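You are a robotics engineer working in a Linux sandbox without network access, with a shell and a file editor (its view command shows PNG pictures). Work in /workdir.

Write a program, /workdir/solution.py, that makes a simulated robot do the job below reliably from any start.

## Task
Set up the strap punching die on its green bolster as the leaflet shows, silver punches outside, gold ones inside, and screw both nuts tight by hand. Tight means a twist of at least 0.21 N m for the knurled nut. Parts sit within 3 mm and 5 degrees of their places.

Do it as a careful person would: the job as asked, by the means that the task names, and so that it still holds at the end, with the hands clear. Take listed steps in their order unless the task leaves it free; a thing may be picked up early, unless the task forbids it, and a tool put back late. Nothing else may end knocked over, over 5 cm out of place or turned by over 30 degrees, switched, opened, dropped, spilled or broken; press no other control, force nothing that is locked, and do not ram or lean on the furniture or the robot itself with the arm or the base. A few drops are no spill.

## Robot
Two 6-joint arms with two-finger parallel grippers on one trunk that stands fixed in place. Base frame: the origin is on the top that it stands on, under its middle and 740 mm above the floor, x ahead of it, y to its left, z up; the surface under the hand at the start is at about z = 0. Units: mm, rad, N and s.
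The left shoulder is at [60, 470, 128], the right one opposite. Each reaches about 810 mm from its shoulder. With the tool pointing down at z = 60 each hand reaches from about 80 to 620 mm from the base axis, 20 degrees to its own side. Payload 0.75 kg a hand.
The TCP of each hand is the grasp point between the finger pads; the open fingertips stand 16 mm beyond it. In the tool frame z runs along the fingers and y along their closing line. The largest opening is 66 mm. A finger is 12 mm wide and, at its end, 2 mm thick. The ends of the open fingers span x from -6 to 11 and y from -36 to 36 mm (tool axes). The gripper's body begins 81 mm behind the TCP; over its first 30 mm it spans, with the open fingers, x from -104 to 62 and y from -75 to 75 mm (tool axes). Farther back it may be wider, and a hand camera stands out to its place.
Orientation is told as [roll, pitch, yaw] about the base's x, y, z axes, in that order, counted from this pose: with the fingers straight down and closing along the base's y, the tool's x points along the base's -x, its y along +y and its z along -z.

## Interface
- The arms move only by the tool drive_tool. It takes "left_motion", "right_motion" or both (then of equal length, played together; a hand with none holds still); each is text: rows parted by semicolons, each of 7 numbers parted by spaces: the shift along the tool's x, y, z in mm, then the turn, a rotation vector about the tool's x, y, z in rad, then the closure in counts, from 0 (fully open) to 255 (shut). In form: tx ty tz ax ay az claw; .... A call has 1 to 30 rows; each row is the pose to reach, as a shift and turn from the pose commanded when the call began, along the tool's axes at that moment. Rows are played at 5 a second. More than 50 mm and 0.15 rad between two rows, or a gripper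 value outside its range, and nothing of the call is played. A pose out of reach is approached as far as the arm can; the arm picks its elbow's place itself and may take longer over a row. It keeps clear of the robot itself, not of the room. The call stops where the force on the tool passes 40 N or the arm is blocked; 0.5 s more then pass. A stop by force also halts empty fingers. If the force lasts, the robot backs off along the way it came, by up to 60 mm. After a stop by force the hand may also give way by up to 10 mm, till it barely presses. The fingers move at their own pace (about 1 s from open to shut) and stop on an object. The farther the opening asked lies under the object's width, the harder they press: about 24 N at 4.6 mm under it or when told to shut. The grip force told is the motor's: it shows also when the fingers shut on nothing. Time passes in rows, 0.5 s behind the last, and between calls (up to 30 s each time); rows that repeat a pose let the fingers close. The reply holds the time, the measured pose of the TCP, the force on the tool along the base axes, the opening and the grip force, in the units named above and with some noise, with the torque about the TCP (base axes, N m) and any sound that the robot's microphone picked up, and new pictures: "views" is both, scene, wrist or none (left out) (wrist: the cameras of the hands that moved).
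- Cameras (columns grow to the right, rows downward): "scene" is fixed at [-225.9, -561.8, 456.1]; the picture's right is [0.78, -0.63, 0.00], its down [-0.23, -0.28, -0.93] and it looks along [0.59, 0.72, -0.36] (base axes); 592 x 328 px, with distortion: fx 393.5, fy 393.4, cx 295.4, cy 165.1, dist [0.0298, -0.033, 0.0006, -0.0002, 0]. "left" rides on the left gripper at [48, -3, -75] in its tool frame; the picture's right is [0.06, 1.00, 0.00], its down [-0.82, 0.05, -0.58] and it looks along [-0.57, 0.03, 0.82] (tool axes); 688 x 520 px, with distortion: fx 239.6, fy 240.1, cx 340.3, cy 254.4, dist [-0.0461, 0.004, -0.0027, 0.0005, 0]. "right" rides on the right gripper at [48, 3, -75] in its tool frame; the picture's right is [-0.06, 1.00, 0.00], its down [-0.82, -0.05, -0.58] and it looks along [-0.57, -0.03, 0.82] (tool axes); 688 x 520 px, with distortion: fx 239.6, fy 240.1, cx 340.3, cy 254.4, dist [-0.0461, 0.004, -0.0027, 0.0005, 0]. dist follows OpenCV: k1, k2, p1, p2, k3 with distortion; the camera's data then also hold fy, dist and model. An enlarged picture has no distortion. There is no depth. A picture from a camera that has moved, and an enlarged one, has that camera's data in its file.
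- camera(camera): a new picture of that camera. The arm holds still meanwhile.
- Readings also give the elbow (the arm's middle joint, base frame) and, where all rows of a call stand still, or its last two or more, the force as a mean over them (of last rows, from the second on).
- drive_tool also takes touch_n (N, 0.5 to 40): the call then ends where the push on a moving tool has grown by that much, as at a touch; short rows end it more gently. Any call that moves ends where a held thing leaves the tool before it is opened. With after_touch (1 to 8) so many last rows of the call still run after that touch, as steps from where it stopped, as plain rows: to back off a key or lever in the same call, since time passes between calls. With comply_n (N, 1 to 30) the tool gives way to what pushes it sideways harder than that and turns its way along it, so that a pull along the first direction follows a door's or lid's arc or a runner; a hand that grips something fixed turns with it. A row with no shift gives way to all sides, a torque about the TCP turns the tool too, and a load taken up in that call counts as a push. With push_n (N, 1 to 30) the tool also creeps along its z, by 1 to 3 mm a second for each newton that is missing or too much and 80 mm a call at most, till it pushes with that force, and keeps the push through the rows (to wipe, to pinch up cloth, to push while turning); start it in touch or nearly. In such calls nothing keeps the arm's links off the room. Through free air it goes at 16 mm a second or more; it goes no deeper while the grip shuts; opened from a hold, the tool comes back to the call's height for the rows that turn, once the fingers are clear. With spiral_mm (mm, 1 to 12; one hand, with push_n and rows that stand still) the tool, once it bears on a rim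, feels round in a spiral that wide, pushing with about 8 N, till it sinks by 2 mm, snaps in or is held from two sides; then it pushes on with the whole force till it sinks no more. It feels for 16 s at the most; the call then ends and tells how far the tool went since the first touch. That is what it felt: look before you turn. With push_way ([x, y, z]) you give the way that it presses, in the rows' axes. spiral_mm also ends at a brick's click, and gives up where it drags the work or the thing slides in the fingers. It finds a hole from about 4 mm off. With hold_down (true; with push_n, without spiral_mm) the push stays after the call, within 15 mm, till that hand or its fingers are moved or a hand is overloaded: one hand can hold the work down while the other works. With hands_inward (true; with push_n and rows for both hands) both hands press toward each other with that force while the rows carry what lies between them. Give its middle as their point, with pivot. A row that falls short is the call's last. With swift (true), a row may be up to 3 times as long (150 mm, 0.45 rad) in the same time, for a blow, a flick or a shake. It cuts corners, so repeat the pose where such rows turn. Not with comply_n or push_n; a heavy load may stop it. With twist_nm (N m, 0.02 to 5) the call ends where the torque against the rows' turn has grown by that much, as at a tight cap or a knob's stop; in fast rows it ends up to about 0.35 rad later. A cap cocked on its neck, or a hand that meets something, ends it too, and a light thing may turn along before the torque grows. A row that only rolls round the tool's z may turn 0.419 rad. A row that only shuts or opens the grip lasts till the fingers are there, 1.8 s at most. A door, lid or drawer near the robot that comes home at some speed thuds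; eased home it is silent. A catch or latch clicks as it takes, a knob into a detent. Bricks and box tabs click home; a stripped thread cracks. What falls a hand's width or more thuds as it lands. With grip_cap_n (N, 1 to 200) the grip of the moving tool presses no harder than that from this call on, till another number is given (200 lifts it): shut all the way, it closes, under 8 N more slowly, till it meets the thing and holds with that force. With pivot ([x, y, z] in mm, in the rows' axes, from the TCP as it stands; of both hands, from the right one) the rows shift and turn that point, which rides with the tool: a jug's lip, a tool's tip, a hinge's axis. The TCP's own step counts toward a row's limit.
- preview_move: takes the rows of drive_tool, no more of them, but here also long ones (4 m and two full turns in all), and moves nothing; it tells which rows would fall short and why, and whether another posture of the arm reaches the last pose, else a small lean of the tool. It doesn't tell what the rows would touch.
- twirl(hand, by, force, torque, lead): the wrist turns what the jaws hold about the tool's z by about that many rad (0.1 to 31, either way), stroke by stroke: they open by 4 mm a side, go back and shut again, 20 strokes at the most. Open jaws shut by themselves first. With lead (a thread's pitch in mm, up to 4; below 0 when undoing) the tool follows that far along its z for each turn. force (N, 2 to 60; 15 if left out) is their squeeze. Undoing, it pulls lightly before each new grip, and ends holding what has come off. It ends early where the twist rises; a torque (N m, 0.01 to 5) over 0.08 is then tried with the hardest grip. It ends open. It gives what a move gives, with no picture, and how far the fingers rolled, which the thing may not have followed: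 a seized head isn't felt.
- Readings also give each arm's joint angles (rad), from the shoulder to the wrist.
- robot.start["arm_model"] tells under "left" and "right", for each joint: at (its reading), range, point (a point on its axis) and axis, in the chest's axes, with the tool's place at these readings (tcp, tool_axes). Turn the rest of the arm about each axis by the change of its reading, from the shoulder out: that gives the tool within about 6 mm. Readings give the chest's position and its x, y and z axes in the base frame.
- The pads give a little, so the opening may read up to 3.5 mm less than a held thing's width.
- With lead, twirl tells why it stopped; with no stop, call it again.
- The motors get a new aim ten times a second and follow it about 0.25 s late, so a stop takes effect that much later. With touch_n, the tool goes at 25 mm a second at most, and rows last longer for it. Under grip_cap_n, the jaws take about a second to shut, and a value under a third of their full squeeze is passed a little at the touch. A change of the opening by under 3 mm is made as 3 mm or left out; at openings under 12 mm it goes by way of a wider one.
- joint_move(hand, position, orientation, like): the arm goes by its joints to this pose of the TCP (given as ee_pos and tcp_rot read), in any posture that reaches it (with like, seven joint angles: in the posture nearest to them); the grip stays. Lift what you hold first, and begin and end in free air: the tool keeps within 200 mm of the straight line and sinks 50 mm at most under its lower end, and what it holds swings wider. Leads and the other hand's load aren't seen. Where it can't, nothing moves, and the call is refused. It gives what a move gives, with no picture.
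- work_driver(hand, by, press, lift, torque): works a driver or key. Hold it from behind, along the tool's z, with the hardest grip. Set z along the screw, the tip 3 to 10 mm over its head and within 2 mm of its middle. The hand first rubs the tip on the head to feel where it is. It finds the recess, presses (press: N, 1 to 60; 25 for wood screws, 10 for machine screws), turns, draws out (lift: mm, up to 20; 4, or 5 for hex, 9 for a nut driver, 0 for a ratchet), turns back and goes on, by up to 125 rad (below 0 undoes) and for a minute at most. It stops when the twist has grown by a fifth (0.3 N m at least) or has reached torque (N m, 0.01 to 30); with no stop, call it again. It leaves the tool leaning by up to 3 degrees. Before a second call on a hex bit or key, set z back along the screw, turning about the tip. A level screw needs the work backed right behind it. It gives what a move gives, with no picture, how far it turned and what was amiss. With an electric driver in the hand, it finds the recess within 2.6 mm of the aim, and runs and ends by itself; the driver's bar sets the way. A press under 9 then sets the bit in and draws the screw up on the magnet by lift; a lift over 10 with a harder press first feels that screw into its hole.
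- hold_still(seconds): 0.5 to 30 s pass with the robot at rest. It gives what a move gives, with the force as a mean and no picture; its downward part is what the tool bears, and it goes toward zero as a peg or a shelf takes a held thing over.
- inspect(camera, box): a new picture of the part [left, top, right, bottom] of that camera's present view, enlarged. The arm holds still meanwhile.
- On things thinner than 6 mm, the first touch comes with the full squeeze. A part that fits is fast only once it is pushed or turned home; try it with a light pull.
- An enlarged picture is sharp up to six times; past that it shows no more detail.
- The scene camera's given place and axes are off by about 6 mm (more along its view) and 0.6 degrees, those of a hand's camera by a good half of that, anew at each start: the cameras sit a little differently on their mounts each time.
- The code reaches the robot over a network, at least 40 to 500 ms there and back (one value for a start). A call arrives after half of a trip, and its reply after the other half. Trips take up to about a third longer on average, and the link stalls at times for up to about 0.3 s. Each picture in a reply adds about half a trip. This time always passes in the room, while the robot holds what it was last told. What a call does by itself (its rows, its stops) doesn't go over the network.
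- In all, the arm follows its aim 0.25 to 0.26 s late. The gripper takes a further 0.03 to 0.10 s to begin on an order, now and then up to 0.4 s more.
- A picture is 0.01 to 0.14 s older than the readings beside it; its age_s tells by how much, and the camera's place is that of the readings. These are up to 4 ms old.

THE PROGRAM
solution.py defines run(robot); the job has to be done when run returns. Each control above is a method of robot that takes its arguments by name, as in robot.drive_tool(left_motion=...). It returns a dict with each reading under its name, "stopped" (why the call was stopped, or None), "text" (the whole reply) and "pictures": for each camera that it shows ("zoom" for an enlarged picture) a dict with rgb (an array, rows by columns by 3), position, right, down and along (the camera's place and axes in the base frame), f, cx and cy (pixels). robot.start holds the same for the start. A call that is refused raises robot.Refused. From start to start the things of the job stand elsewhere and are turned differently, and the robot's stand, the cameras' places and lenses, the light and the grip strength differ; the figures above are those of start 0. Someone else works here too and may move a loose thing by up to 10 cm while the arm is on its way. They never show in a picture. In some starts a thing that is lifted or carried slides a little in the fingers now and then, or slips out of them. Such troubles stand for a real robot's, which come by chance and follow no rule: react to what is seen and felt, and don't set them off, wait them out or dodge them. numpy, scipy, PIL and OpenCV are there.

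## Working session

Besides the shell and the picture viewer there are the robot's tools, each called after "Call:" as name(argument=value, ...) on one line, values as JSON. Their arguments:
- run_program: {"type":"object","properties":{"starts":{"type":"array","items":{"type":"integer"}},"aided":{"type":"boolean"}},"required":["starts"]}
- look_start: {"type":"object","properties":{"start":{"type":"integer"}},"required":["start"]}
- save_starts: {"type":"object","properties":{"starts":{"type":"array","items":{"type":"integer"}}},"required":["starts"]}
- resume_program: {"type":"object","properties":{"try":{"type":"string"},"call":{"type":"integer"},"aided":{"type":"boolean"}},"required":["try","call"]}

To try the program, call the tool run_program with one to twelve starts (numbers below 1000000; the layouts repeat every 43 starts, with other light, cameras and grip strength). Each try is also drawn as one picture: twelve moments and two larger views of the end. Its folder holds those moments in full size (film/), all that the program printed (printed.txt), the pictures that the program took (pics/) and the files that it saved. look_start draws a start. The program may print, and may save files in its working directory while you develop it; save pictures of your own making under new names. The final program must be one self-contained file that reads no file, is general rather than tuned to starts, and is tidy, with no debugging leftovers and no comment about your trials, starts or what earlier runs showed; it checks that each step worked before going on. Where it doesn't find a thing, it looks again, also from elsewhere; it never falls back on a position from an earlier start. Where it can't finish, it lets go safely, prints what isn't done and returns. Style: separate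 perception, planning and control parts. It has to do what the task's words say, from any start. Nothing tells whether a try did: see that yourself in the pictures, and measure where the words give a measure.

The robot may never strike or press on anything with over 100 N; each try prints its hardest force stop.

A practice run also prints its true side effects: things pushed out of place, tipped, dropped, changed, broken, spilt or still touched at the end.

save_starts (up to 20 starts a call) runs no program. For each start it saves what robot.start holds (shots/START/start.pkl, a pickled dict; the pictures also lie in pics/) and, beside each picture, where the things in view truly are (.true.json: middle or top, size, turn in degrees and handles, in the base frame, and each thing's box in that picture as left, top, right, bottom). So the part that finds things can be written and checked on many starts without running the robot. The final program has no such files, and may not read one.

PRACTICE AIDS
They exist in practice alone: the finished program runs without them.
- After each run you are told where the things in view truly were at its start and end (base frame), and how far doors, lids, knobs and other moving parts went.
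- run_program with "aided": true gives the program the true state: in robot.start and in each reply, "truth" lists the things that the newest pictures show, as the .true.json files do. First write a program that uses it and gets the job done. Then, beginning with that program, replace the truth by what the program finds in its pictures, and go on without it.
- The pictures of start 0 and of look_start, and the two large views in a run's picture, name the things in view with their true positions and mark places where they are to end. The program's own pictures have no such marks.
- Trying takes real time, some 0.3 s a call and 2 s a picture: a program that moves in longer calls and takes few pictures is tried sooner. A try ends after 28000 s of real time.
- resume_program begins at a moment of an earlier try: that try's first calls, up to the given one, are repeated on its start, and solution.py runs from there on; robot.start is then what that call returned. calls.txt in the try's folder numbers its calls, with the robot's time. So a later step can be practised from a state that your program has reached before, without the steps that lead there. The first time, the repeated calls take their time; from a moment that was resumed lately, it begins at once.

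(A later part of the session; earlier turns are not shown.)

```bash
cd /workdir && sed -n 1131,1640p solution.py
```

```text
        for thing in things:
            points = thing_points(thing, 1.4)
            np.maximum.at(self.heights, self.cells(points), points[:, 2])
        self.widened = [self.widen(self.heights, margin) for margin in self.MARGINS]

    @classmethod
    def widen(cls, values, margin):
        size = 2 * int(np.ceil(margin / cls.CELL)) + 1
        return cv2.dilate(values, cv2.getStructuringElement(cv2.MORPH_ELLIPSE, (size, size)))

    @classmethod
    def grid(cls):
        end = cls.ORIGIN + cls.CELL * np.array(cls.SHAPE)
        return table_grid((cls.ORIGIN[0], end[0]), (cls.ORIGIN[1], end[1]), 0, cls.CELL)

    @classmethod
    def cells(cls, points):
        index = np.rint((points[..., :2] - cls.ORIGIN) / cls.CELL).astype(int)
        return np.clip(index[..., 0], 0, cls.SHAPE[0] - 1), np.clip(index[..., 1], 0, cls.SHAPE[1] - 1)

    @classmethod
    def room_round(cls, heights):
        """Each cell's distance from the nearest one that is not bare."""
        return cv2.distanceTransform((heights < 1).astype(np.uint8), cv2.DIST_L2, 5) * cls.CELL

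    def clearance(self, points):
        """The widest margin that the points keep, or -1 where they touch something."""
        cells, kept = self.cells(points), -1
        for margin, heights in zip(self.MARGINS, self.widened):
            if np.any(points[:, 2] < heights[cells]):
                break
            kept = margin
        return kept

    def lets_pass(self, points):
        """Whether the points are above all loose things and keep as wide a berth of the rest as height can give."""
        return points[:, 2].min() > 50 and self.clearance(points) >= self.clearance(points + 250 * EZ)

    def headroom(self, points):
        """How far the points can come down before they touch something."""
        return (points[:, 2] - self.widened[1][self.cells(points)]).min()

    def top_under(self, thing):
        return float(self.heights[self.cells(thing_points(thing, 4.0))].max())

    def gripper_clearance(self, tool, opening):
        hull = gripper_points(round(opening))
        points = apply(tool, hull)
        points[:, 2] -= np.interp(hull[:, 2], (-60, 0), (6, 0.5))
        return self.clearance(points)


def fixture_heights(views, shoulders):
    """Heights of the robot itself and of the leaflets, which rise like roofs from their front edges."""
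    grid = HeightMap.grid()
    paper = ((colour_plan(views, "white", grid)[0] > 0.45) & (grid[..., 0] > 420)).astype(np.uint8)
    paper = cv2.morphologyEx(paper, cv2.MORPH_CLOSE, np.ones((25, 25)))
    paper = cv2.morphologyEx(paper, cv2.MORPH_OPEN, np.ones((25, 85)))
    fringe = cv2.dilate(paper, np.ones((1, 51))) & (colour_plan(views, "table", grid)[0] < 0.45)
    paper = cv2.dilate(cv2.morphologyEx(paper | fringe, cv2.MORPH_OPEN, np.ones((25, 25))), np.ones((3, 9)))
    behind_edge = np.cumsum(np.cumsum(paper, 0) > 0, 0) * HeightMap.CELL
    heights = np.minimum(2.4 * behind_edge, 280)
    for centre, radius, height in (*((shoulder[:2], 100, 25) for shoulder in shoulders),
                                   *((shoulder[:2], 75, 200) for shoulder in shoulders), ((0, 0), MAST_BERTH, 600)):
        heights[norm(grid[..., :2] - centre, axis=-1) < radius] = height
    return heights.astype(np.float32)


def clutter_heights(views, things, halo, fixtures):
    """A cautious height for whatever is neither bare table, a fixture, nor one of the things with its shadow."""
    grid = HeightMap.grid()
    table, seen = colour_plan(views, "table", grid)
    taken = ((table < 0.45) | (seen == 0)) & ~fixtures
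    for thing in things:
        heights = HeightMap(np.zeros(HeightMap.SHAPE, np.float32), [thing]).heights
        taken &= HeightMap.room_round(heights) > halo + 0.45 * heights.max()
    return 40 * cv2.morphologyEx(taken.astype(np.float32), cv2.MORPH_OPEN, np.ones((7, 7)))


@dataclass
class Station:
    """A pose of a thing where a hand takes or leaves it, and how far straight up from there it has to come."""
    pose: np.ndarray
    rise: float = 35.0
    drop: float = 0.0
    seat: "Seat" = None


@dataclass(eq=False)
class Seat:
    """Where a part belongs in the frame of a base, and the height at which it begins to go in or on."""
    kind: Kind
    base: Thing
    x: float
    y: float
    z: float
    entry: float
    slack: float
    drop: float = 0.0
    part: Thing = None

    def frame(self, base_pose=None):
        return (self.base.pose if base_pose is None else base_pose) @ flat(self.x, self.y, 0, self.z)

    @property
    def travel(self):
        return self.entry - self.z

    @property
    def station(self):
        return Station(self.frame(), self.travel + HOVER, self.drop, self)

    def poses_on_the_way(self):
        return [shifted(self.frame(), EZ * z) for z in np.arange(0, self.travel + 3.5, 3.5)]

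    def depth(self, offset):
        """How far all of a part with this pose in the seat's frame is past the entry; None if askew or beside it."""
        if tilt_of(offset) < 0.11 and norm(offset[:2, 3]) < 3.5:
            reach = 0 if self.kind.is_round else 0.85 * self.kind.body.half_y
            return self.travel - offset[2, 3] - reach * abs(offset[2, 1])

    def is_home(self, offset):
        proud = apply(offset, self.kind.body.outline(0)[0])[:, 2].max()
        return proud < 3 and norm(offset[:2, 3]) < 3 and tilt_of(offset) < 0.09


def die_steps(bolster):
    """The leaflet's steps in their order."""
    def on_pillars(kind, z, slack, drop=0.0):
        return [Seat(kind, bolster, 0, side * PILLAR_Y, z, STUD_TOP, slack, drop) for side in SIDES]

    def in_plate(kind, y, slack):
        return [Seat(kind, bolster, 0, side * y, 30, 50, slack) for side in SIDES]

    return [[Seat(PAD, bolster, 0, 0, POCKET_FLOOR, BOLSTER_TOP, 0.6)],
            [Seat(PEG, bolster, x, y, 8, BOLSTER_TOP, 0.7) for x, y in PEG_HOLES],
            on_pillars(BUSH, BOLSTER_TOP, 1.6, 14),
            [Seat(PLATE, bolster, 0, 0, PLATE_HEIGHT, STUD_TOP, 1.4)],
            in_plate(GOLD_PUNCH, INNER_Y, 0.9),
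            in_plate(SILVER_PUNCH, OUTER_Y, 0.7),
            on_pillars(SPRING, 50, 1.6),
            [Seat(BAR, bolster, 0, 0, 90, STUD_TOP, 1.4)],
            on_pillars(NUT, 100, 0.7, 7)]


def empty_holes(kind, stands, heights):
    """The seats that the stand offers to a peg or punch."""
    holes = [Seat(kind, stand, x, y, depth_in_stand(kind), STAND_TOP, 0.8) for stand in stands for x, y in STAND_HOLES]
    return [hole for hole in holes if kind.has_shank and heights.top_under(Thing(kind, hole.frame())) < STAND_TOP + 2]


@dataclass
class Stance:
    """How a hand stands to a thing at a station; the hold is the thing's pose in the tool's frame."""
    hand: str
    tool: np.ndarray
    hold: np.ndarray
    opening: float
    drop: float
    cost: float


@dataclass
class Leg:
    """One carry or drag of a thing by one hand."""
    cost: float = np.inf
    take: Stance = None
    leave: Stance = None
    end: Station = None
    dragged: bool = False


def grip_width(kind, hold):
    by_shank = kind.has_shank and apply(inv(hold), PADS)[2] < kind.body.bottom - 6
    return 2 * kind.solids[int(by_shank)].half_x


def squared_up(kind, hold):
    """The hold once the closing pads have centred a thing and brought its x axis onto their closing line."""
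    axis = hold[:3, 2 if kind.is_round else 0]
    hold = swung(hold, np.cross(axis, unit(axis * ((1, 0, 1) if kind.is_round else EY))))
    if kind.is_round:
        hold = hold @ flat(0, 0, np.arctan2(hold[1, 1], hold[1, 0]))
    return shifted(hold, -EY * hold[1, 3])


def hold_on(kind, lean=0.0, along=0.0, tips=None):
    """The hold that has the pads on a thing's body, the fingertips a little above the body's lower end."""
    rotation = tool_rotation(np.pi / 2, lean)
    pad = PADS * (0, 1, 1) if kind is NUT else PADS
    lowest = min((rotation @ (corner - pad))[2] for corner in (FINGER_NEAR, FINGER_FAR))
    tips = kind.body.bottom + (tips or {PAD: 7.0, SPRING: 20.0, BAR: 2.5, NUT: 1.5}.get(kind, 3.0))
    return inv(pose(rotation, np.array([0, along, tips - lowest]) - rotation @ pad))


def carrying_holds(kind, leans=LEANS):
    """Holds by a thing's middle, each with its cost."""
    return [(7 * lean ** 2 + 2 * abs(lean) + 0.5 * (lean < 0), hold_on(kind, lean)) for lean in leans]


def turning_holds(kind):
    """Holds across a round thing by which it is shifted on its side, laid down or stood up."""
    def hold(lean, point, room):
        rotation = tool_rotation(np.pi / 2, lean)
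        return inv(pose(rotation, point - rotation @ (PADS + EZ * np.clip(15.5 - 1.4 * room, 0, 7))))

    room = min(kind.body.radius, (kind.body.top - kind.body.bottom) / 2)
    holds = [(0.0, hold(side * lean, kind.middle, room)) for lean in TURNING_LEANS for side in SIDES]
    if kind in PUNCHES:
        holds += [(2.0, hold(side * np.pi / 2, EZ * z, 8)) for z in (28, 18) for side in SIDES]
    if kind is PEG:
        holds += [(3.0, hold(side * lean, EZ * 6, 8)) for lean in np.radians([90, 115]) for side in SIDES]
    return holds


def dragging_holds(kind):
    """Holds anywhere along a long thing, also by its upper edge alone or canted away from something tall beside it."""
    return [(abs(along) / 50 + tips / 4 + 20 * abs(cant), swung(hold_on(kind, 0, along, tips), EX * cant))
            for along in (0, 30, -30, 55, -55, 85, -85) if abs(along) < kind.body.half_y - 8
            for tips, cant in ((3, 0), (kind.body.top - 4.5, 0), (4.5, 0.11), (4.5, -0.11))]


def best_apart(spots, distance, count):
    """The poses of the worthiest spots that keep a distance from each other."""
    chosen = []
    for _, frame in sorted(spots, key=lambda spot: -spot[0]):
        if len(chosen) < count and all(norm(frame[:3, 3] - other[:3, 3]) > distance for other in chosen):
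            chosen.append(frame)
    return chosen


class Planner:
    """Chooses hands, grasps and paths."""

    CLEARANCE_COST = {18: 0.0, 10: 0.4, 5: 1.5, 2: 5.0, 0: 14.0}
    RELAY_COST = 4.0
    SURVEY = ((230, 390, 250, -0.2), (400, 370, 250, 0.2), (350, 150, 250, 0.45), (370, 130, 250, 0),
              (220, 130, 250, -0.05), (160, 170, 240, -0.4))
    SURVEY_VARIANTS = ((0, (0, 0, 0)), (-0.6, (-20, -45, -35)), (0.55, (-15, 50, -30)))

    def __init__(self, kinematics):
        self.kinematics = kinematics
        self.shunned = {hand: [] for hand in HANDS}

    def shun(self, hand, tool):
        """Makes poses like this one a last resort for a hand."""
        self.shunned[hand].append(tool)

    def strain(self, hand, tool, reach=MAX_REACH):
        """0 for an easy pose, more toward the arm's limits, infinite beyond them or beyond the workplace's sides."""
        arm = self.kinematics[hand]
        wrist = arm.wrist(tool)
        by_mast = norm(np.linspace(arm.shoulder, arm.shoulder + wrist, 20)[:, :2], axis=1).min()
        if not 190 < norm(wrist) < MAX_REACH or norm(wrist[:2]) < 110 or by_mast < MAST_BERTH + 35:
            return np.inf
        waist, rise, _, forearm, pitch, roll = arm.inverse(tool)
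        if (abs(waist) > 2.4 or rise < 0.22 or abs(forearm) > 1.5 or not 0.4 < pitch < arm.pitch_limit - 0.1
                or abs(roll) > arm.roll_limit - 0.2):
            return np.inf
        elbow_y = arm.shoulder[1] + arm.upper * np.cos(rise) * np.sin(waist)
        if max(abs(elbow_y) + 45, np.abs(gripper_points(FULL_OPENING) @ tool[1, :3] + tool[1, 3]).max()) > HALF_WIDTH:
            return np.inf
        stretch = 1.5 * ramp(norm(wrist), 565, MAX_REACH) + max(norm(wrist) - reach, 0)
        shunned = sum(norm(to_six(inv(each) @ tool) / np.repeat((90, 0.7), 3)) < 1 for each in self.shunned[hand])
        return stretch + 0.15 * abs(roll) + 2 * ramp(abs(roll), 2.4, 3.0) + 6 * shunned

    def stance(self, hand, kind, station, hold, heights, taking, spins=None):
        """The best spin and opening for a hand with a given hold at a station, or None.

        As a last resort, a finger's sloping back may brush along a neighbour on its way down.
        """
        best, width = None, grip_width(kind, hold)
        for spin in spins or (SPINS if kind.is_round and not is_on_side(station.pose) else (0, np.pi)):
            tool = station.pose @ flat(0, 0, spin) @ inv(hold)
            if tool[2, 2] > -0.5:
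                continue
            low = shifted(tool, EZ * station.drop)
            cost = max(self.strain(hand, each, easy_reach(kind)) for each in (low, shifted(tool, EZ * station.rise)))
            for slack, penalty in ((20, 0.0), (13, 0.6), (8, 2.5), (1, 18.0)) if taking else ((11, 0.0), (7, 1.5)):
                if cost + penalty >= (best.cost if best else np.inf):
                    break
                clearance = heights.gripper_clearance(low, width + slack)
                if clearance >= 0:
                    total = cost + penalty + self.CLEARANCE_COST[clearance]
                    if best is None or total < best.cost:
                        best = Stance(hand, tool, hold, width + max(slack, 7), station.drop, total)
        return best

    def transfer(self, kind, source, target, heights, holds, spins=None):
        """The cheapest way for one hand to bring a thing from one station to another."""
        best = Leg()
        for (cost, hold), hand in itertools.product(holds, HANDS):
            leave = cost < best.cost and self.stance(hand, kind, target, hold, heights, False, spins)
            promising = leave and cost + leave.cost < best.cost
            take = promising and self.stance(hand, kind, source, hold, heights, True, spins)
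            if take and cost + take.cost + leave.cost < best.cost:
                best = Leg(cost + take.cost + leave.cost, take, leave, target)
        return best

    def free_spots(self, kind, heights, count=5):
        """Roomy places on the table that both arms reach."""
        room = HeightMap.room_round(heights.heights)
        plan = surface_points(kind.body, 10.0)
        spots = []
        for x, y, yaw in itertools.product(range(110, 480, 15), range(-135, 136, 15),
                                           [0] if kind.is_round else np.radians([0, 45, 90, 135])):
            frame = flat(x, y, yaw)
            space = room[HeightMap.cells(apply(frame, plan))].min()
            farthest = max(norm(arm.shoulder[:2] - (x, y)) for arm in self.kinematics.values())
            if space > 8:
                spots.append((min(space, 45) - 0.6 * max(farthest - 520, 0) - 0.3 * max(170 - x, 0), frame))
        return best_apart(spots, 35, count)

    def turning_spots(self, heights):
        """For each arm the widest clearings within its easy reach."""
        room, frames = HeightMap.room_round(heights.heights), []
        for arm in self.kinematics.values():
            points = table_grid((90, 450), (-480, 480), 0, 15).reshape(-1, 3)
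            reach = norm(points[:, :2] - arm.shoulder[:2], axis=1)
            worth = np.minimum(room[HeightMap.cells(points)], 90) - 0.4 * np.maximum(np.abs(reach - 370) - 60, 0)
            spots = [(each, pose(position=point)) for each, point in zip(worth, points) if each > 25]
            frames += best_apart(spots, 70, 2)
        return frames

    def upright_stops(self, kind, stands, heights):
        """Where a part can be left upright: in an empty hole of the stand, or on the table."""
        if kind.has_shank:
            return [hole.station for hole in empty_holes(kind, stands, heights)]
        return [Station(frame) for frame in self.free_spots(kind, heights)]

    def side_stops(self, kind, heights):
        """Where and which way round a part can be left on its side."""
        return [Station(spot @ side) for spot in self.turning_spots(heights) for side in side_poses(kind, np.pi / 4)]

    @staticmethod
    def drag_spots(kind, source, heights):
        """Places near a thing that it can slide to in a straight line."""
        points = surface_points(kind.body, 10.0) + EZ
        for x, y in ((20, 0), (-20, 0), (38, 0), (-38, 0), (0, 45), (0, -45),
                     (20, 45), (-20, 45), (20, -45), (-20, -45)):
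            way = [source.pose @ flat(x * share, y * share) for share in (0.25, 0.5, 0.75, 1)]
            if all(heights.clearance(apply(frame, points)) >= 2 for frame in way):
                yield Station(way[-1])

    def first_leg(self, kind, source, targets, heights, last_holds, detours):
        """The first leg of the cheapest way to one of the targets, straight or by one detour (stop, holds, spins)."""
        def last_leg(start):
            return min((self.transfer(kind, start, target, heights, last_holds) for target in targets),
                       key=lambda leg: leg.cost, default=Leg())

        best = last_leg(source)
        for stop, holds, spins in detours:
            if best.cost > self.RELAY_COST + 2:
                leg = self.transfer(kind, source, stop, heights, holds, spins)
                cost = leg.cost + self.RELAY_COST
                cost += last_leg(stop).cost if cost < best.cost else 0
                if cost < best.cost:
                    best = Leg(cost, leg.take, leg.leave, stop, spins is not None)
        return best

    def route(self, kind, source, seat, stands, heights):
        """The next leg toward a seat: straight there, to a stop, a drag out of a tight corner, or a turn upright."""
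        stops = self.upright_stops(kind, stands, heights)
        if not is_upright(source.pose):
            holds = turning_holds(kind)
            stops += [seat.station] if kind.has_shank else [Station(spot) for spot in self.turning_spots(heights)]
            return self.first_leg(kind, source, stops, heights, holds,
                                  [(stop, holds, None) for stop in self.side_stops(kind, heights)])
        detours = [(stop, carrying_holds(kind), None) for stop in stops]
        if not kind.is_round:
            detours += [(stop, dragging_holds(kind), [spin]) for stop in self.drag_spots(kind, source, heights)
                        for spin in (0, np.pi)]
        return self.first_leg(kind, source, [seat.station], heights, carrying_holds(kind), detours)

    def screwing_stance(self, source, heights):
        """A hand straight above a nut on its stud, or None."""
        return self.transfer(NUT, source, source, heights, carrying_holds(NUT, LEANS[:1])).take

    def places_aside(self, hand, kind, hold, stops, heights):
        """The stops where a hand can leave what it holds, the easiest first."""
        stances = [(self.stance(hand, kind, stop, hold, heights, False), stop) for stop in stops]
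        return [stop for stance, stop in sorted((pair for pair in stances if pair[0]), key=lambda pair: pair[0].cost)]

    def survey_poses(self, hand, variant):
        """Poses from which a hand's camera sees its half of the table; each variant looks from other sides."""
        side, tools = SIDES[HANDS.index(hand)], []
        heading, shift = self.SURVEY_VARIANTS[variant % len(self.SURVEY_VARIANTS)]
        for *place, lean in self.SURVEY:
            usual = pose(tool_rotation(0, lean), np.multiply(place, (1, side, 1)))
            other = pose(tool_rotation(heading * side, lean), np.add(place, shift) * (1, side, 1))
            tools.append(other if np.isfinite(self.strain(hand, other)) else usual)
        return tools

    def nearer_hand(self, point):
        return min(HANDS, key=lambda hand: norm(self.kinematics[hand].shoulder - point))

    def viewpoints(self, hand, frame):
        """Poses from which a hand's camera sees a place from close by and from several sides."""
        arm, tools = self.kinematics[hand], []
        toward = unit((frame[:3, 3] - arm.shoulder) * (1, 1, 0))
        bearing = np.arctan2(toward[1], toward[0])
        for swing, lean, along in ((0, 0.3, 0), (1.6, 0, -50), (-1.6, 0, 40), (0.7, 0.1, 60), (-0.8, 0.2, -40)):
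            for back, extra in itertools.product([*range(0, 300, 20), *range(-20, -260, -20)], (0, 0.2, 0.4)):
                rotation = tool_rotation(bearing + swing * (1 - extra * 2), lean + extra)
                sight = rotation @ unit(np.array([-0.18, 0, 1]))
                middle = apply(frame, (0, along, BOLSTER_TOP)) - toward * back * 0.5
                tool = pose(rotation, middle - sight * 235 / -sight[2] - rotation @ (48, 0, -75))
                tool[2, 3] = max(tool[2, 3], 175)
                if np.isfinite(self.strain(hand, tool)) and tool[0, 3] < 420:
                    tools.append(tool)
                    break
        return tools


# ======================================================================================
# Control
# ======================================================================================


class Setback(Exception):
    """A step did not work out as planned."""


class Balk(Setback):
    """An arm was held up on its way."""


def eased(count):
    share = np.arange(1, count + 1) / count
    return share * share * (3 - 2 * share)


def between(start, end, share):
    step = to_six(inv(start) @ end)
    return start @ to_pose(step * share)


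class Arm:
    """Moves one hand to true poses, making up for the joints' offsets, sag and friction."""

    SAG = np.array([0, 40, 28, 45, 28, 0]) * 1e-6
    FRICTION = np.array([2.0, 11, 8, 3.5, 4, 4.7]) * 1e-3
    SHAKE = np.array([8.0, 26, 26, 16, 16, 16]) * 1e-3
    SHOULDER = np.eye(6)[1]

    def __init__(self, robot, hand, kinematics, calibration):
        self.robot, self.hand, self.kinematics, self.calibration = robot, hand, kinematics, calibration
        self.reading = dict(robot.start)
        self.claw = 0
        self.tint = np.ones(3)
        self.bias = np.zeros(6)
        self.command = self.aim = None

    def call(self, name, **arguments):
        try:
            reply = getattr(self.robot, name)(**arguments)
        except self.robot.Refused as refusal:
            raise Setback(f"the {self.hand} arm refused: {refusal}") from None
        self.reading.update(reply)
        return reply

    @property
    def read_tool(self):
        rotation = Rotation.from_euler("xyz", self.reading[f"{self.hand}_tcp_rot"]).as_matrix() @ TOOL_DOWN
        return pose(rotation, self.reading[f"{self.hand}_ee_pos"])

    @property
    def angles(self):
        return self.kinematics.inverse(self.read_tool) + self.calibration.offsets(self.hand)

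    @property
    def tool(self):
        return self.kinematics.forward(self.angles)

    @property
    def opening(self):
        return self.reading[f"{self.hand}_grip_width"]

    @property
    def twist(self):
        """The torque that the hand exerts about its own axis, clockwise as seen from the wrist."""
        return -float(self.read_tool[:3, 2] @ self.reading[f"{self.hand}_wrist_torque"])

    def look(self, box=None):
        if box is None:
            picture = self.call("camera", camera=self.hand)["pictures"][self.hand]
        else:
            picture = self.call("inspect", camera=self.hand, box=[int(edge) for edge in box])["pictures"]["zoom"]
        view = View(picture, self.hand, self.kinematics.inverse(self.read_tool), self.read_tool, self.opening)
        view.tint = self.tint
        return self.calibration.correct(view)

    def order_for(self, angles):
        """The pose to command so that the joints, but for friction, come to rest at these true angles."""
        lever = self.kinematics.jacobian(angles, self.kinematics.forward(angles)[:3, 3])[2]
        told = angles - self.calibration.offsets(self.hand) + self.SAG * lever + self.bias
        return self.kinematics.forward(self.kinematics.limited(told))

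    def anchor(self):
        """Makes the commanded pose known again; the hand must be in free air."""
        aim = self.angles
        order = self.order_for(aim)
        self.call("joint_move", hand=self.hand, position=order[:3, 3].tolist(),
                  orientation=Rotation.from_matrix(order[:3, :3] @ TOOL_DOWN).as_euler("xyz").tolist(),
                  like=list(self.reading[f"{self.hand}_joint angles"]))
        self.aim, self.command = aim, order

    def lose_track(self):
        """After a stop the robot takes the measured pose for the commanded one."""
        self.aim, self.command = self.angles, self.read_tool
```

```bash
cd /workdir && sed -n 1641,2000p solution.py
```

```text
    def rows(self, orders):
        steps = (to_six(inv(self.command) @ order) for order in orders)
        return ";".join(" ".join(f"{value:.5f}" for value in step) + f" {self.claw}" for step in steps)

    def drive(self, rows, **options):
        return self.call("drive_tool", **{f"{self.hand}_motion": rows}, views="none", **options)

    def retrace(self, orders):
        """Goes back by a few orders from the one at which the arm could get no farther."""
        reached = int(np.argmin([norm((order - self.read_tool)[:3, 3]) for order in orders]))
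        if reached:
            self.command = orders[reached]
            self.drive(self.rows(orders[reached - 1::-1][:5]))

    def play(self, orders):
        for start in range(0, len(orders), 20):
            batch = orders[start:start + 20]
            reply = self.drive(self.rows(batch))
            short = "out of reach" in reply["text"] and not reply["stopped"]
            if short:
                self.retrace([self.command, *batch])
            self.command = batch[-1]
            if short or reply["stopped"] or norm((self.read_tool - self.command)[:3, 3]) > 50:
                self.lose_track()
                reason = reply["stopped"] or "it fell short"
                raise (Setback if "left the tool" in reason else Balk)(f"the {self.hand} arm did not arrive: {reason}")

    def follow(self, path):
        """Moves through true joint angles, each joint led by its friction the way it is going."""
        steps = np.diff([self.aim, *path], axis=0)
        lead, orders = np.zeros(6), []
        for angles, step in zip(path, steps):
            lead = np.clip(lead + 3 * step, -self.FRICTION, self.FRICTION)
            orders.append(self.order_for(angles + lead))
        self.aim = path[-1]
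        self.play(orders)

    def line(self, start, end, speed):
        """Joint angles along a straight line, at most so many mm a row apart."""
        step = to_six(inv(start) @ end)
        count = int(np.ceil(1.5 * max(norm(step[:3]) / speed, norm(step[3:]) / 0.1, 1)))
        return [self.kinematics.inverse(between(start, end, share)) for share in eased(count)]

    def sweep(self, start, end):
        """Joint angles on the direct way between two postures."""
        tools = [self.kinematics.forward(start + share * (end - start)) for share in np.linspace(0, 1, 9)]
        steps = np.array([to_six(inv(a) @ b) for a, b in zip(tools, tools[1:])])
        shift, swing = norm(steps[:, :3], axis=1).max(), norm(steps[:, 3:], axis=1).max()
        count = int(np.ceil(12 * max(shift / 38, swing / 0.12, 0.1)))
        return [start + share * (end - start) for share in eased(count)]

    def within_reach(self, tool, reach=MAX_REACH):
        """The pose, drawn in toward the shoulder as far as is needed."""
        wrist = self.kinematics.wrist(tool)
        excess = norm(wrist[:2]) - np.sqrt(max(reach ** 2 - wrist[2] ** 2, 1e4))
        return shifted(tool, -max(excess, 0) * unit(wrist * (1, 1, 0)))

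    def glide(self, tool, speed=20.0):
        self.follow(self.line(self.kinematics.forward(self.aim), self.within_reach(tool), speed))

    def shift_line(self, start, end):
        return self.line(start, end, 30) if norm((end - start)[:3, 3]) > 0.5 else []

    def crossing(self, start, end):
        """Joint angles between two poses, swinging out in front of the mast as far as is needed."""
        berth = min(MAST_BERTH, mast_gap(start), mast_gap(end)) - 4
        for front in (-np.inf, 140, 180, 220):
            ends = [self.within_reach(shifted(tool, EX * max(front - tool[0, 3], 0))) for tool in (start, end)]
            across = self.sweep(*(self.kinematics.inverse(each) for each in ends))
            if all(mast_gap(self.kinematics.forward(angles)) > berth for angles in across):
                break
        return self.shift_line(start, ends[0]) + across + self.shift_line(ends[1], end)

    def travel(self, goal, heights=None, load=None):
        """Up, across at the lowest height that is clear for the hand and the thing in it, and down."""
        def lifted(tool, level):
            reach = np.clip(norm(self.kinematics.wrist(tool)), easy_reach(load and load.kind), MAX_REACH)
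            return self.within_reach(shifted(tool, EZ * (level - tool[2, 3])), reach)

        start, goal = self.kinematics.forward(self.aim), self.within_reach(goal)
        hull = np.vstack([gripper_points(FULL_OPENING)] + ([thing_points(load, 8.0)] if load else []))
        lowest = max(start[2, 3], goal[2, 3])
        for level in np.arange(lowest, max(lowest + 1, 330), 12):
            ends = lifted(start, level), lifted(goal, level)
            across = self.crossing(*ends)
            if heights is None or all(heights.lets_pass(apply(self.kinematics.forward(angles), hull) - 12 * EZ)
                                      for angles in across):
                break
        self.follow(self.shift_line(start, ends[0]) + across + self.shift_line(ends[1], goal))

    def steady(self, angles=None, size=1.0):
        """Eases the joints out of their friction with a dying wiggle, and learns from where they come to rest."""
        self.aim = self.aim if angles is None else angles
        shares = np.linspace(1, 0.12, 13) * (-1.0) ** np.arange(13)
        self.play([self.order_for(self.aim + share * size * self.SHAKE) for share in np.r_[0.5, -shares, 0]])

    def learn(self, gain=0.6):
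        self.bias = np.clip(self.bias + gain * (self.aim - self.angles), -0.03, 0.03)

    def settle(self, tolerance=1.5):
        for _ in range(3):
            self.steady()
            miss = self.kinematics.forward(self.aim)[:3, 3] - self.tool[:3, 3]
            self.learn()
            if norm(miss * (1, 1, 0.5)) < tolerance:
                break

    def raised(self, angles, height):
        """The posture with the shoulder alone turned, so that the tool comes up by about this much."""
        lever = self.kinematics.jacobian(angles, self.kinematics.forward(angles)[:3, 3])[2, 1]
        return angles + self.SHOULDER * height / lever

    def dip(self, depth):
        """Lowers the tool by the shoulder alone, which leaves the other joints where they have settled."""
        self.follow([self.raised(self.aim, -depth * share) for share in np.linspace(0.2, 1, 5)])

    def roll_to(self, angle, step=0.4, **options):
        """Turns the wrist's last joint alone; tells why it was stopped, if it was."""
        change = angle - self.aim[5]
        steps = np.linspace(0, change, min(int(abs(change) / step) + 2, 31))[1:]
        rows = ";".join(f"0 0 0 0 0 {each:.4f} {self.claw}" for each in steps)
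        reply = self.drive(rows, **options)
        self.command = self.command @ flat(0, 0, change)
        self.aim = np.r_[self.aim[:5], angle]
        if reply["stopped"]:
            self.aim[5], self.command = self.angles[5], self.read_tool
            self.play([self.order_for(self.aim)])
        return reply["stopped"]

    def set_opening(self, width):
        self.claw = int(np.clip(round(255 * (1 - width / FULL_OPENING)), 0, 255))

    def move_fingers(self, width):
        self.set_opening(width)
        self.play([self.command] * 3)


class Hands:
    """Lets one arm work while the other stands aside."""

    def __init__(self, arms, scene):
        self.arms, self.scene, self.working = arms, scene, None

    def park(self, arm):
        arm.set_opening(FULL_OPENING)
        arm.travel(pose(tool_rotation(0), (260, 440 * SIDES[HANDS.index(arm.hand)], 260)), self.scene.heights())

    def use(self, hand):
        if self.working and self.working.hand != hand:
            self.park(self.working)
        self.working = self.arms[hand]
        return self.working

    def go(self, hand, tool):
        """Brings an open hand to a pose."""
        arm = self.use(hand)
        arm.set_opening(FULL_OPENING)
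        arm.travel(tool, self.scene.heights())
        return arm


# ======================================================================================
# Looking for things
# ======================================================================================


class Scene:
    """What is where."""

    def __init__(self):
        self.bolster = Thing(BOLSTER, np.eye(4))
        self.steps = die_steps(self.bolster)
        self.things, self.missed_at = [], []
        self.fixtures = self.background = None

    @property
    def seats(self):
        return [seat for step in self.steps for seat in step]

    @property
    def fixed(self):
        return [self.bolster] + [seat.part for seat in self.seats if seat.part]

    def loose(self, kind):
        return [thing for thing in self.things if thing.kind is kind and thing not in self.fixed]

    def others(self, part):
        return [thing for thing in self.things if thing is not part]

    def doubt(self, part):
        """Grows with each time that a hand came to a part's place in vain."""
        return 0.1 * sum(norm(place - part.middle) < 35 for place in self.missed_at)

    def is_free(self, points):
        return self.fixtures[HeightMap.cells(points)] < 20

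    def heights(self, without=None):
        return HeightMap(self.background, self.others(without)) if self.things else None

    def source(self, part):
        """The station where a part is now."""
        lowest = thing_points(part, 4.0)[:, 2].min()
        return Station(part.pose, max(35, self.heights(part).top_under(part) + 10 - lowest))

    def take_stock(self, views):
        wanted = [seat.kind for seat in self.seats if not seat.part]
        self.things = self.fixed + take_inventory(views, wanted, self.fixed, self.is_free)
        self.map_clutter(views)

    def map_clutter(self, views, halo=9.0):
        unexplained = clutter_heights(views, self.things, halo, self.fixtures > 0)
        self.background = np.maximum(self.fixtures, unexplained)


class Scout:
    """Takes the hands' cameras round the table and keeps the scene up to date."""

    CLOSE_LOOKS, MOST_LEADS = 3, 5

    def __init__(self, hands, planner, calibration, scene):
        self.hands, self.planner, self.calibration, self.scene = hands, planner, calibration, scene
        self.first_views = []

    def look_around(self, hand, variant):
        return [self.hands.go(hand, tool).look() for tool in self.planner.survey_poses(hand, variant)]

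    def first_look(self, arm, variant):
        """Looks round, and learns from that how the camera sits on the hand and renders colours."""
        views = self.look_around(arm.hand, variant)
        self.calibration.add_fingers(views)
        arm.tint = table_tint([self.calibration.correct(view) for view in views])
        for view in views:
            view.tint = arm.tint
        return views

    def get_bearings(self):
        """Finds the bolster, calibrates both arms on it and takes stock of the table."""
        arms = self.hands.arms.values()
        for arm in arms:
            arm.anchor()
            self.hands.park(arm)
        for variant in range(len(self.planner.SURVEY_VARIANTS)):
            views = [view for arm in arms for view in self.first_look(arm, variant)]
            if calibrate_on_bolster(self.calibration, views):
                break
        else:
            raise Setback("the bolster was not found")
        for hand in HANDS[::-1]:
            tools = self.planner.viewpoints(hand, self.calibration.bolster)
            views += [self.hands.go(hand, tool).look() for tool in tools]
        calibrate_on_bolster(self.calibration, views)
        self.first_views = views
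        self.scene.bolster.pose = self.calibration.bolster
        self.scene.fixtures = fixture_heights(views, [arm.kinematics.shoulder for arm in arms])
        self.scene.take_stock(views)

    def examine(self, kind, guesses, known, survey):
        """Looks at a place from several sides; gives how plainly a part shows in one of the poses, and that part."""
        middle, heights, views = Thing(kind, guesses[0]).middle, self.scene.heights(), []
        hand = self.planner.nearer_hand(middle)
        for tool in self.planner.viewpoints(hand, pose(position=middle - EZ * BOLSTER_TOP)):
            if len(views) < self.CLOSE_LOOKS and heights.gripper_clearance(tool, FULL_OPENING) >= 10:
                arm = self.hands.go(hand, tool)
                view = arm.look()
                views.append(arm.look(view.box_round(middle, 0.5)) if kind.is_round else view)
        clarity, part = best_guess(views or survey, kind, guesses, known)
        return clarity, part

    def leads(self, views, seats, expected, known):
        """Where the parts of some seats may be: where they seem to stand, in their seats, in the stand, or astray."""
        kind = seats[0].kind
        yield from (poses_like(part) for part in expected)
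        yield from (seat.poses_on_the_way() for seat in seats)
        holes = empty_holes(kind, self.scene.loose(STAND), self.scene.heights())
        yield from [[hole.frame() for hole in holes]] if holes else []
        yield from stray_leads(views, self.first_views, kind, known, self.scene.is_free)[:self.MOST_LEADS]

    def search(self, seats, attempt):
        """Takes stock anew, and makes sure of the parts for some open seats."""
        scene, kind = self.scene, seats[0].kind
        views = [view for hand in sorted(HANDS, key=lambda hand: hand != self.hands.working.hand)
                 for view in self.look_around(hand, attempt)]
        scene.take_stock(views)
        expected = scene.loose(kind)
        known, finds = [thing for thing in scene.things if thing not in expected], []
        for guesses in self.leads(views, seats, expected, known):
            clarity, part = self.examine(kind, guesses, known, views)
            if clarity > sure_clarity(kind) - min(0.06 + 0.03 * attempt, 0.17):
                finds = distinct([*finds, (clarity - scene.doubt(part), part)])
            if sum(clarity > sure_clarity(kind) for clarity, _ in finds) >= len(seats):
                break
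        parts = [part for _, part in finds[:len(seats)]]
        scene.things = known + parts
        scene.map_clutter(views, 9 + 6 * attempt)
        for seat, part in itertools.product(seats, parts):
            if kind is not NUT and seat.is_home(inv(seat.frame()) @ part.pose):
                seat.part, part.pose = part, seat.frame()


# ======================================================================================
# Handling parts
# ======================================================================================


class Handler:
    """Takes, carries, fits and screws on parts, watching them through the hand's camera."""

    ENLARGED = (PEG, *PUNCHES, BUSH, SPRING)
    STROKE, PITCH = 2.8, 1.25
    FULL_TWIST, LEAST_TWIST = 0.32, 0.28

    def __init__(self, hands, planner, scene):
        self.hands, self.planner, self.scene = hands, planner, scene
        self.part = self.hold = self.origin = None

    @property
    def arm(self):
        return self.hands.working

    def closer_look(self, view, kind, point):
        return self.arm.look(view.box_round(point)) if kind in self.ENLARGED else view

    # ---- taking and carrying ---------------------------------------------------------

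    def sight(self, part, shift, before=0.0):
        """Corrects a loose part's place from a new picture, in which it has to show about as plainly as before."""
        kind, view = part.kind, self.arm.look()
        spread = level_spread(part, shift, shift / (30 if kind.is_round else 100), 1.2)
        fit = fit_thing(view, part, spread, self.scene.things)
        if fit.clarity < max(least_clarity(kind) * (0.7 if is_on_side(part.pose) else 1), 0.62 * before):
            self.scene.missed_at.append(part.middle)
            raise Setback(f"the {kind.name} is not where it was")
        part.pose = shifted(fit.pose, EZ * (part.position[2] - fit.pose[2, 3]))
        return fit

    def reach_for(self, part, stance):
        """Brings the open fingers down round a part; gives the pose aimed at and the part's pose as seen from there."""
        grip = inv(part.pose) @ stance.tool
        arm = self.hands.go(stance.hand, shifted(stance.tool, EZ * 70))
        fit = self.sight(part, 4)
        arm.set_opening(stance.opening)
        arm.glide(shifted(part.pose @ grip, EZ * 30))
        arm.settle()
        fit = self.sight(part, 1.5, fit.clarity)
        tool = fit.pose @ grip
        arm.glide(tool, 12)
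        return tool, self.sight(part, 1.5, fit.clarity).pose

    def grasp(self, part, stance):
        tool, seen = self.reach_for(part, stance)
        self.arm.move_fingers(0)
        self.part, self.origin = part, part.pose
        self.hold = squared_up(part.kind, inv(self.arm.tool) @ seen)
        if not self.holding():
            self.part = None
            raise Setback(f"the fingers did not close on the {part.kind.name}")
        return tool

    def grips(self, kind, hold):
```

```bash
cd /workdir && sed -n 2001,2330p solution.py
```

```text
        return abs(self.arm.opening - grip_width(kind, hold) + 1.2) < 3

    def holding(self):
        return self.part is not None and self.grips(self.part.kind, self.hold)

    def check_hold(self):
        """Finds how the part sits in the hand now; returns a whole picture of that moment."""
        kind, view = self.part.kind, self.arm.look()
        if not self.holding():
            raise Setback(f"the {kind.name} has slipped out of the fingers")
        close = self.closer_look(view, kind, apply(view.tool @ self.hold, EZ * kind.body.top / 2))
        error = sighting_error(close, kind, self.hold)
        fit = fit_in_hand(close, kind, shifted(self.hold, error), self.scene.others(self.part))
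        hold = shifted(inv(close.tool) @ fit.pose, -error)
        if fit.support > 0.4:
            self.hold = hold
        self.part.pose = view.tool @ self.hold
        return view

    def pick_up(self, part, stance):
        rise = self.scene.source(part).rise
        tool = self.grasp(part, stance)
        self.arm.glide(shifted(tool, EZ * rise), 10)
        self.check_hold()

    def carry_over(self, station, height):
        """Carries the part to above a station, in a stance that suits the way it sits in the hand."""
        kind, heights = self.part.kind, self.scene.heights(self.part)
        stations = (replace(station, drop=station.drop + extra) for extra in (0, 2, 4, 7))
        stances = (self.planner.stance(self.arm.hand, kind, each, self.hold, heights, False) for each in stations)
        stance = next(filter(None, stances), None)
        if stance is None:
            raise Setback(f"the {kind.name} sits too askew in the hand")
        self.arm.travel(shifted(stance.tool, EZ * height), heights, Thing(kind, self.hold))
        return stance

    def tool_for(self, frame, stance):
        """The tool's pose that brings the held part to a pose, as near to the stance as the part's symmetry allows."""
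        planned = inv(frame) @ stance.tool @ self.hold
        spin = np.arctan2(planned[1, 0] - planned[0, 1], planned[0, 0] + planned[1, 1])
        spin = spin if self.part.kind.is_round else np.pi * round(spin / np.pi)
        return frame @ flat(0, 0, spin) @ inv(self.hold)

    def has_swung(self, stance):
        return norm(to_six(inv(stance.hold) @ self.hold) / (8, 8, 8, 0.1, 0.1, 1)) > 1

    def release(self, opening, rise=45.0):
        self.arm.move_fingers(opening)
        self.part = None
        self.arm.glide(shifted(self.arm.tool, EZ * rise), 15)

    def leave_near(self, station, opening):
        self.part.pose = shifted(station.pose, (self.arm.tool @ self.hold - station.pose)[:3, 3] * (1, 1, 0))
        self.release(opening)

    def set_down(self, station):
        for _ in range(3):
            stance = self.carry_over(station, 20)
            self.check_hold()
            if not self.has_swung(stance):
                break
        self.arm.glide(shifted(self.tool_for(station.pose, stance), EZ * (stance.drop - 3)), 6)
        self.leave_near(station, stance.opening)

    def drag(self, part, leg):
        tool = self.grasp(part, leg.take)
        self.arm.glide(shifted(tool, leg.leave.tool[:3, 3] - leg.take.tool[:3, 3] + EZ), 6)
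        self.leave_near(leg.end, leg.leave.opening)

    def deliver(self, station):
        if station.seat:
            self.insert(station.seat)
        else:
            self.set_down(station)

    # ---- fitting parts ---------------------------------------------------------------

    def seat_in_view(self, view, seat):
        """The seat's pose as this view has it; a punch goes by the guide plate."""
        things = self.scene.things
        base = fit_thing(view, seat.base, spread_of(1, 1, 0.8, 0.003, 0.003, 0.004), things).pose
        if seat.base.kind is BOLSTER and seat.kind in PUNCHES:
            plate = fit_thing(view, Thing(PLATE, base @ flat(0, 0, 0, PLATE_HEIGHT)), spread_of(0.7, 0.7, yaw=0.006),
                              [thing for thing in things if thing.kind is not PLATE])
            base = plate.pose @ flat(0, 0, 0, -PLATE_HEIGHT)
        return seat.frame(base)

    def hover(self, tool):
        self.arm.steady(self.arm.raised(self.arm.kinematics.inverse(tool), HOVER))

    def line_up(self, seat, stance, aim_off):
        """Hovers until the part, lowered by the shoulder alone, would meet its seat's entry; False if it swings."""
        arm, kind = self.arm, seat.kind
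        for attempt in range(8):
            frame = self.seat_in_view(self.check_hold(), seat)
            if self.has_swung(stance):
                return False
            entry = frame @ flat(*aim_off, 0, seat.travel)
            goal = self.tool_for(entry, stance)
            landing = arm.kinematics.forward(arm.raised(arm.angles, entry[2, 3] - self.part.position[2]))
            miss = to_six(inv(goal @ self.hold) @ landing @ self.hold)
            error = norm(miss[:2]) + (0 if kind.is_round else abs(miss[5]) * kind.body.half_y * 0.7)
            if error < seat.slack * (1 + 0.1 * attempt) and norm(miss[3:5]) < 0.03:
                break
            arm.learn(0.4)
            self.hover(goal)
        return True

    def try_entry(self, seat):
        """Dips the part toward its seat; gives the seat's pose if it has gone in, else how far beside it it landed."""
        arm, above = self.arm, self.arm.aim
        for extra in (HOVER + 7, 6):
            arm.dip(extra)
            frame = self.seat_in_view(self.check_hold(), seat)
            offset = inv(frame) @ self.part.pose
            depth = seat.depth(offset)
            if depth is None:
                break
            if depth > 2.5:
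                return frame, None
        arm.follow([(arm.aim + above) / 2, above])
        arm.steady()
        return None, offset[:2, 3]

    def enter(self, seat):
        """Starts the held part into its seat; gives the stance and the seat's pose.

        Each miss shifts the aim the other way, and later tries also feel round the spot.
        """
        stance, aim_off = None, np.zeros(2)
        for attempt in range(9):
            if stance is None or self.has_swung(stance):
                stance = self.carry_over(seat.station, seat.station.rise + 3)
                self.hover(shifted(stance.tool, EZ * seat.travel))
                self.arm.learn()
                self.arm.steady()
            feeler = turn(EZ * 2.4 * attempt)[:2, 0] * (attempt >= 3)
            if self.line_up(seat, stance, aim_off + feeler):
                frame, miss = self.try_entry(seat)
                if miss is None:
                    return stance, frame
                aim_off = np.clip(aim_off - 0.7 * np.clip(miss - feeler, -1.5, 1.5), -2, 2)
        raise Setback(f"the {seat.kind.name} would not go into place")

    def insert(self, seat):
        stance, frame = self.enter(seat)
        tool = self.tool_for(shifted(frame, EZ * (stance.drop - 3)), stance)
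        self.arm.glide(tool, 8)
        self.part.pose = shifted(seat.frame(), EZ * seat.drop * (seat.kind is NUT))
        self.release(stance.opening, max(45, seat.travel))

    def confirm(self, seat, part):
        """Takes a part for seated once it shows there."""
        self.arm.move_fingers(FULL_OPENING)
        kind, view = part.kind, self.arm.look()
        frame = self.seat_in_view(view, seat)
        view = self.closer_look(view, kind, apply(frame, EZ * kind.body.top))
        fit = fit_over_seat(view, kind, frame, seat.travel, self.scene.others(part))
        if fit.clarity < least_clarity(kind) or not seat.is_home(inv(frame) @ fit.pose):
            raise Setback(f"the {kind.name} does not show in its place")
        seat.part, part.pose = part, seat.frame()

    # ---- screwing --------------------------------------------------------------------

    def regrip(self, nut, seat):
        """Opens, turns back, centres the hand on the nut and grips it again; gives the nut's height over its seat."""
        arm, hold = self.arm, hold_on(NUT)
        arm.move_fingers(grip_width(NUT, hold) + 20)
        if norm((arm.tool - nut.pose)[:2, 3]) > 7 or arm.roll_to(-self.STROKE):
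            raise Setback("the hand has got off the knurled nut")
        view, frame = arm.look(), seat.frame()
        guess = Thing(NUT, shifted(frame, EZ * (nut.position[2] - frame[2, 3] - 1)))
        fit = fit_thing(view, guess, spread_of(1.2, 1.2, 1.5, 0.01, 0.01), self.scene.others(nut))
        if fit.support < 0.45:
            raise Setback("the knurled nut has not stayed on its stud")
        gap = np.clip(fit.pose[2, 3] - frame[2, 3], 0, seat.travel)
        nut.pose = flat(*fit.pose[:2, 3], yaw_of(arm.kinematics.forward(arm.aim) @ hold), frame[2, 3] + gap)
        goal = nut.pose @ inv(hold)
        for _ in range(3):
            if norm((goal - arm.tool)[:3, 3] * (1, 1, 0.6)) < 1.3:
                break
            arm.steady(arm.kinematics.inverse(goal))
            arm.learn(0.4)
        arm.move_fingers(0)
        if not self.grips(NUT, hold):
            raise Setback("the fingers did not close on the knurled nut")
        return gap

    def tighten(self):
        """Turns on in small steps until the wrist holds the full twist; gives the greatest twist that it held."""
        arm, twists = self.arm, [0.0]
        while len(twists) < 36 and np.mean(twists[-2:]) < self.FULL_TWIST:
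            arm.roll_to(arm.aim[5] + 0.02)
            twists.append(arm.twist)
        return np.convolve(twists, (0.5, 0.5)).max()

    def screw_down(self, nut, seat, stance):
        """Runs a nut that sits on its stud down stroke by stroke, and tightens it."""
        self.reach_for(nut, stance)
        arm, stopped, twists = self.arm, None, []
        for _ in range(30):
            gap = self.regrip(nut, seat)
            if stopped:
                twists.append(self.tighten())
                if max(twists) >= (self.FULL_TWIST if len(twists) < 3 else self.LEAST_TWIST):
                    break
            else:
                arm.dip(self.PITCH * (2.5 if gap > 5 else 1))
            stopped = arm.roll_to(self.STROKE, 0.4 if gap > 4 else 0.19, twist_nm=0.15)
        else:
            raise Setback("the knurled nut would not come tight")
        self.release(grip_width(NUT, stance.hold) + 20)
        arm.anchor()
        if gap > 3.5:
            raise Setback("the knurled nut has jammed above its place")
        seat.part, nut.pose = nut, seat.frame()

    # ---- getting out of trouble ------------------------------------------------------

    def lift_clear(self, rise):
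        arm = self.arm
        arm.glide(shifted(arm.kinematics.forward(arm.aim), EZ * rise), 10)
        arm.anchor()

    def put_aside(self, choice):
        """Leaves the held part in one of the easiest places, another for each choice."""
        part, kind, planner = self.part, self.part.kind, self.planner
        part.pose = self.arm.tool @ self.hold
        self.lift_clear(self.scene.source(part).rise)
        self.check_hold()
        heights = self.scene.heights(part)
        stops = planner.upright_stops(kind, self.scene.loose(STAND), heights)
        stops += planner.side_stops(kind, heights) if kind.is_round else [Station(self.origin)]
        stops = planner.places_aside(self.arm.hand, kind, self.hold, stops, heights)[:3]
        if stops and choice < 4:
            self.deliver(stops[choice % len(stops)])
        else:
            self.lay_down()

    def lay_down(self):
        """Lowers the held part onto a clear patch of the table just as it hangs, and lets go."""
        arm, part = self.arm, self.part
        heights = self.scene.heights(part)
        opening = min(arm.opening + 12, FULL_OPENING)
        load = Thing(part.kind, self.hold)
        hull = np.vstack([thing_points(load, 4.0), gripper_points(round(opening))])
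        spots = self.planner.turning_spots(heights) if part.kind.is_round else [self.origin]
        tools = [arm.within_reach(shifted(arm.tool, (spot[:3, 3] - part.middle) * (1, 1, 0))) for spot in spots]
        tool = max(tools, key=lambda each: heights.headroom(apply(each, hull)) - 0.02 * norm(each - arm.tool),
                   default=arm.tool)
        tool = shifted(tool, EZ * (1 - heights.headroom(apply(tool, hull))))
        arm.travel(shifted(tool, EZ * 20), heights, load)
        arm.glide(tool, 6)
        self.release(opening)

    def free_hand(self, choice):
        """Ends with the working hand empty and in free air."""
        if self.holding():
            self.put_aside(choice)
        self.part = None
        self.arm.move_fingers(min(self.arm.opening + 14, FULL_OPENING))
        self.lift_clear(np.clip(190 - self.arm.tool[2, 3], 1, 70))


# ======================================================================================
# The job
# ======================================================================================


class Job:
    """Works through the leaflet's steps, looking round anew after each setback."""

    MOST_SETBACKS, MOST_ACTIONS = 8, 26

    def __init__(self, robot):
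        start = robot.start
        kinematics = {hand: Kinematics(start["arm_model"][hand], start["chest position"]) for hand in HANDS}
        calibration = Calibration(kinematics)
        self.scene, self.planner = Scene(), Planner(kinematics)
        self.hands = Hands({hand: Arm(robot, hand, kinematics[hand], calibration) for hand in HANDS}, self.scene)
        self.scout = Scout(self.hands, self.planner, calibration, self.scene)
        self.handler = Handler(self.hands, self.planner, self.scene)

    def next_leg(self, parts, seats):
        """The part, its seat and the leg to begin with, from the cheapest way of dealing parts to seats."""
        scene, stands = self.scene, self.scene.loose(STAND)
        legs = {(part, seat): self.planner.route(part.kind, scene.source(part), seat, stands, scene.heights(part))
                for part in parts for seat in seats}
        pairs = min((list(zip(parts, order)) for order in itertools.permutations(seats)),
                    key=lambda pairs: sum(min(legs[pair].cost, 1e3) for pair in pairs))
        part, seat = min(pairs, key=lambda pair: legs[pair].cost)
        return part, seat, legs[part, seat]

    def screw_on(self, nut, seat):
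        stance = self.planner.screwing_stance(self.scene.source(nut), self.scene.heights(nut))
        if stance is None:
            raise Setback("the knurled nut cannot be reached on its stud")
        self.handler.screw_down(nut, seat, stance)

    def advance(self, seats):
        """Brings a part one leg nearer to one of the open seats."""
        kind = seats[0].kind
        parts = self.scene.loose(kind)
        if not parts:
            raise Setback(f"no {kind.name} was found")
        for part, seat in itertools.product(parts, seats):
            if kind is NUT and (seat.depth(inv(seat.frame()) @ part.pose) or 0) > 2.5:
                return self.screw_on(part, seat)
        part, seat, leg = self.next_leg(parts, seats)
        if leg.take is None:
            raise Setback(f"the {kind.name} cannot be reached")
        if leg.dragged:
            return self.handler.drag(part, leg)
        self.handler.pick_up(part, leg.take)
        self.handler.deliver(leg.end)
        if leg.end.seat is seat and kind is not NUT:
            self.handler.confirm(seat, part)

    def complete(self, step):
        setbacks, troubled = 0, False
        for _ in range(self.MOST_ACTIONS):
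            seats = [seat for seat in step if seat.part is None]
            if not seats:
                return
            try:
                if troubled:
                    self.handler.free_hand(setbacks - 1)
                    self.scout.search(seats, setbacks - 1)
                else:
                    self.advance(seats)
```

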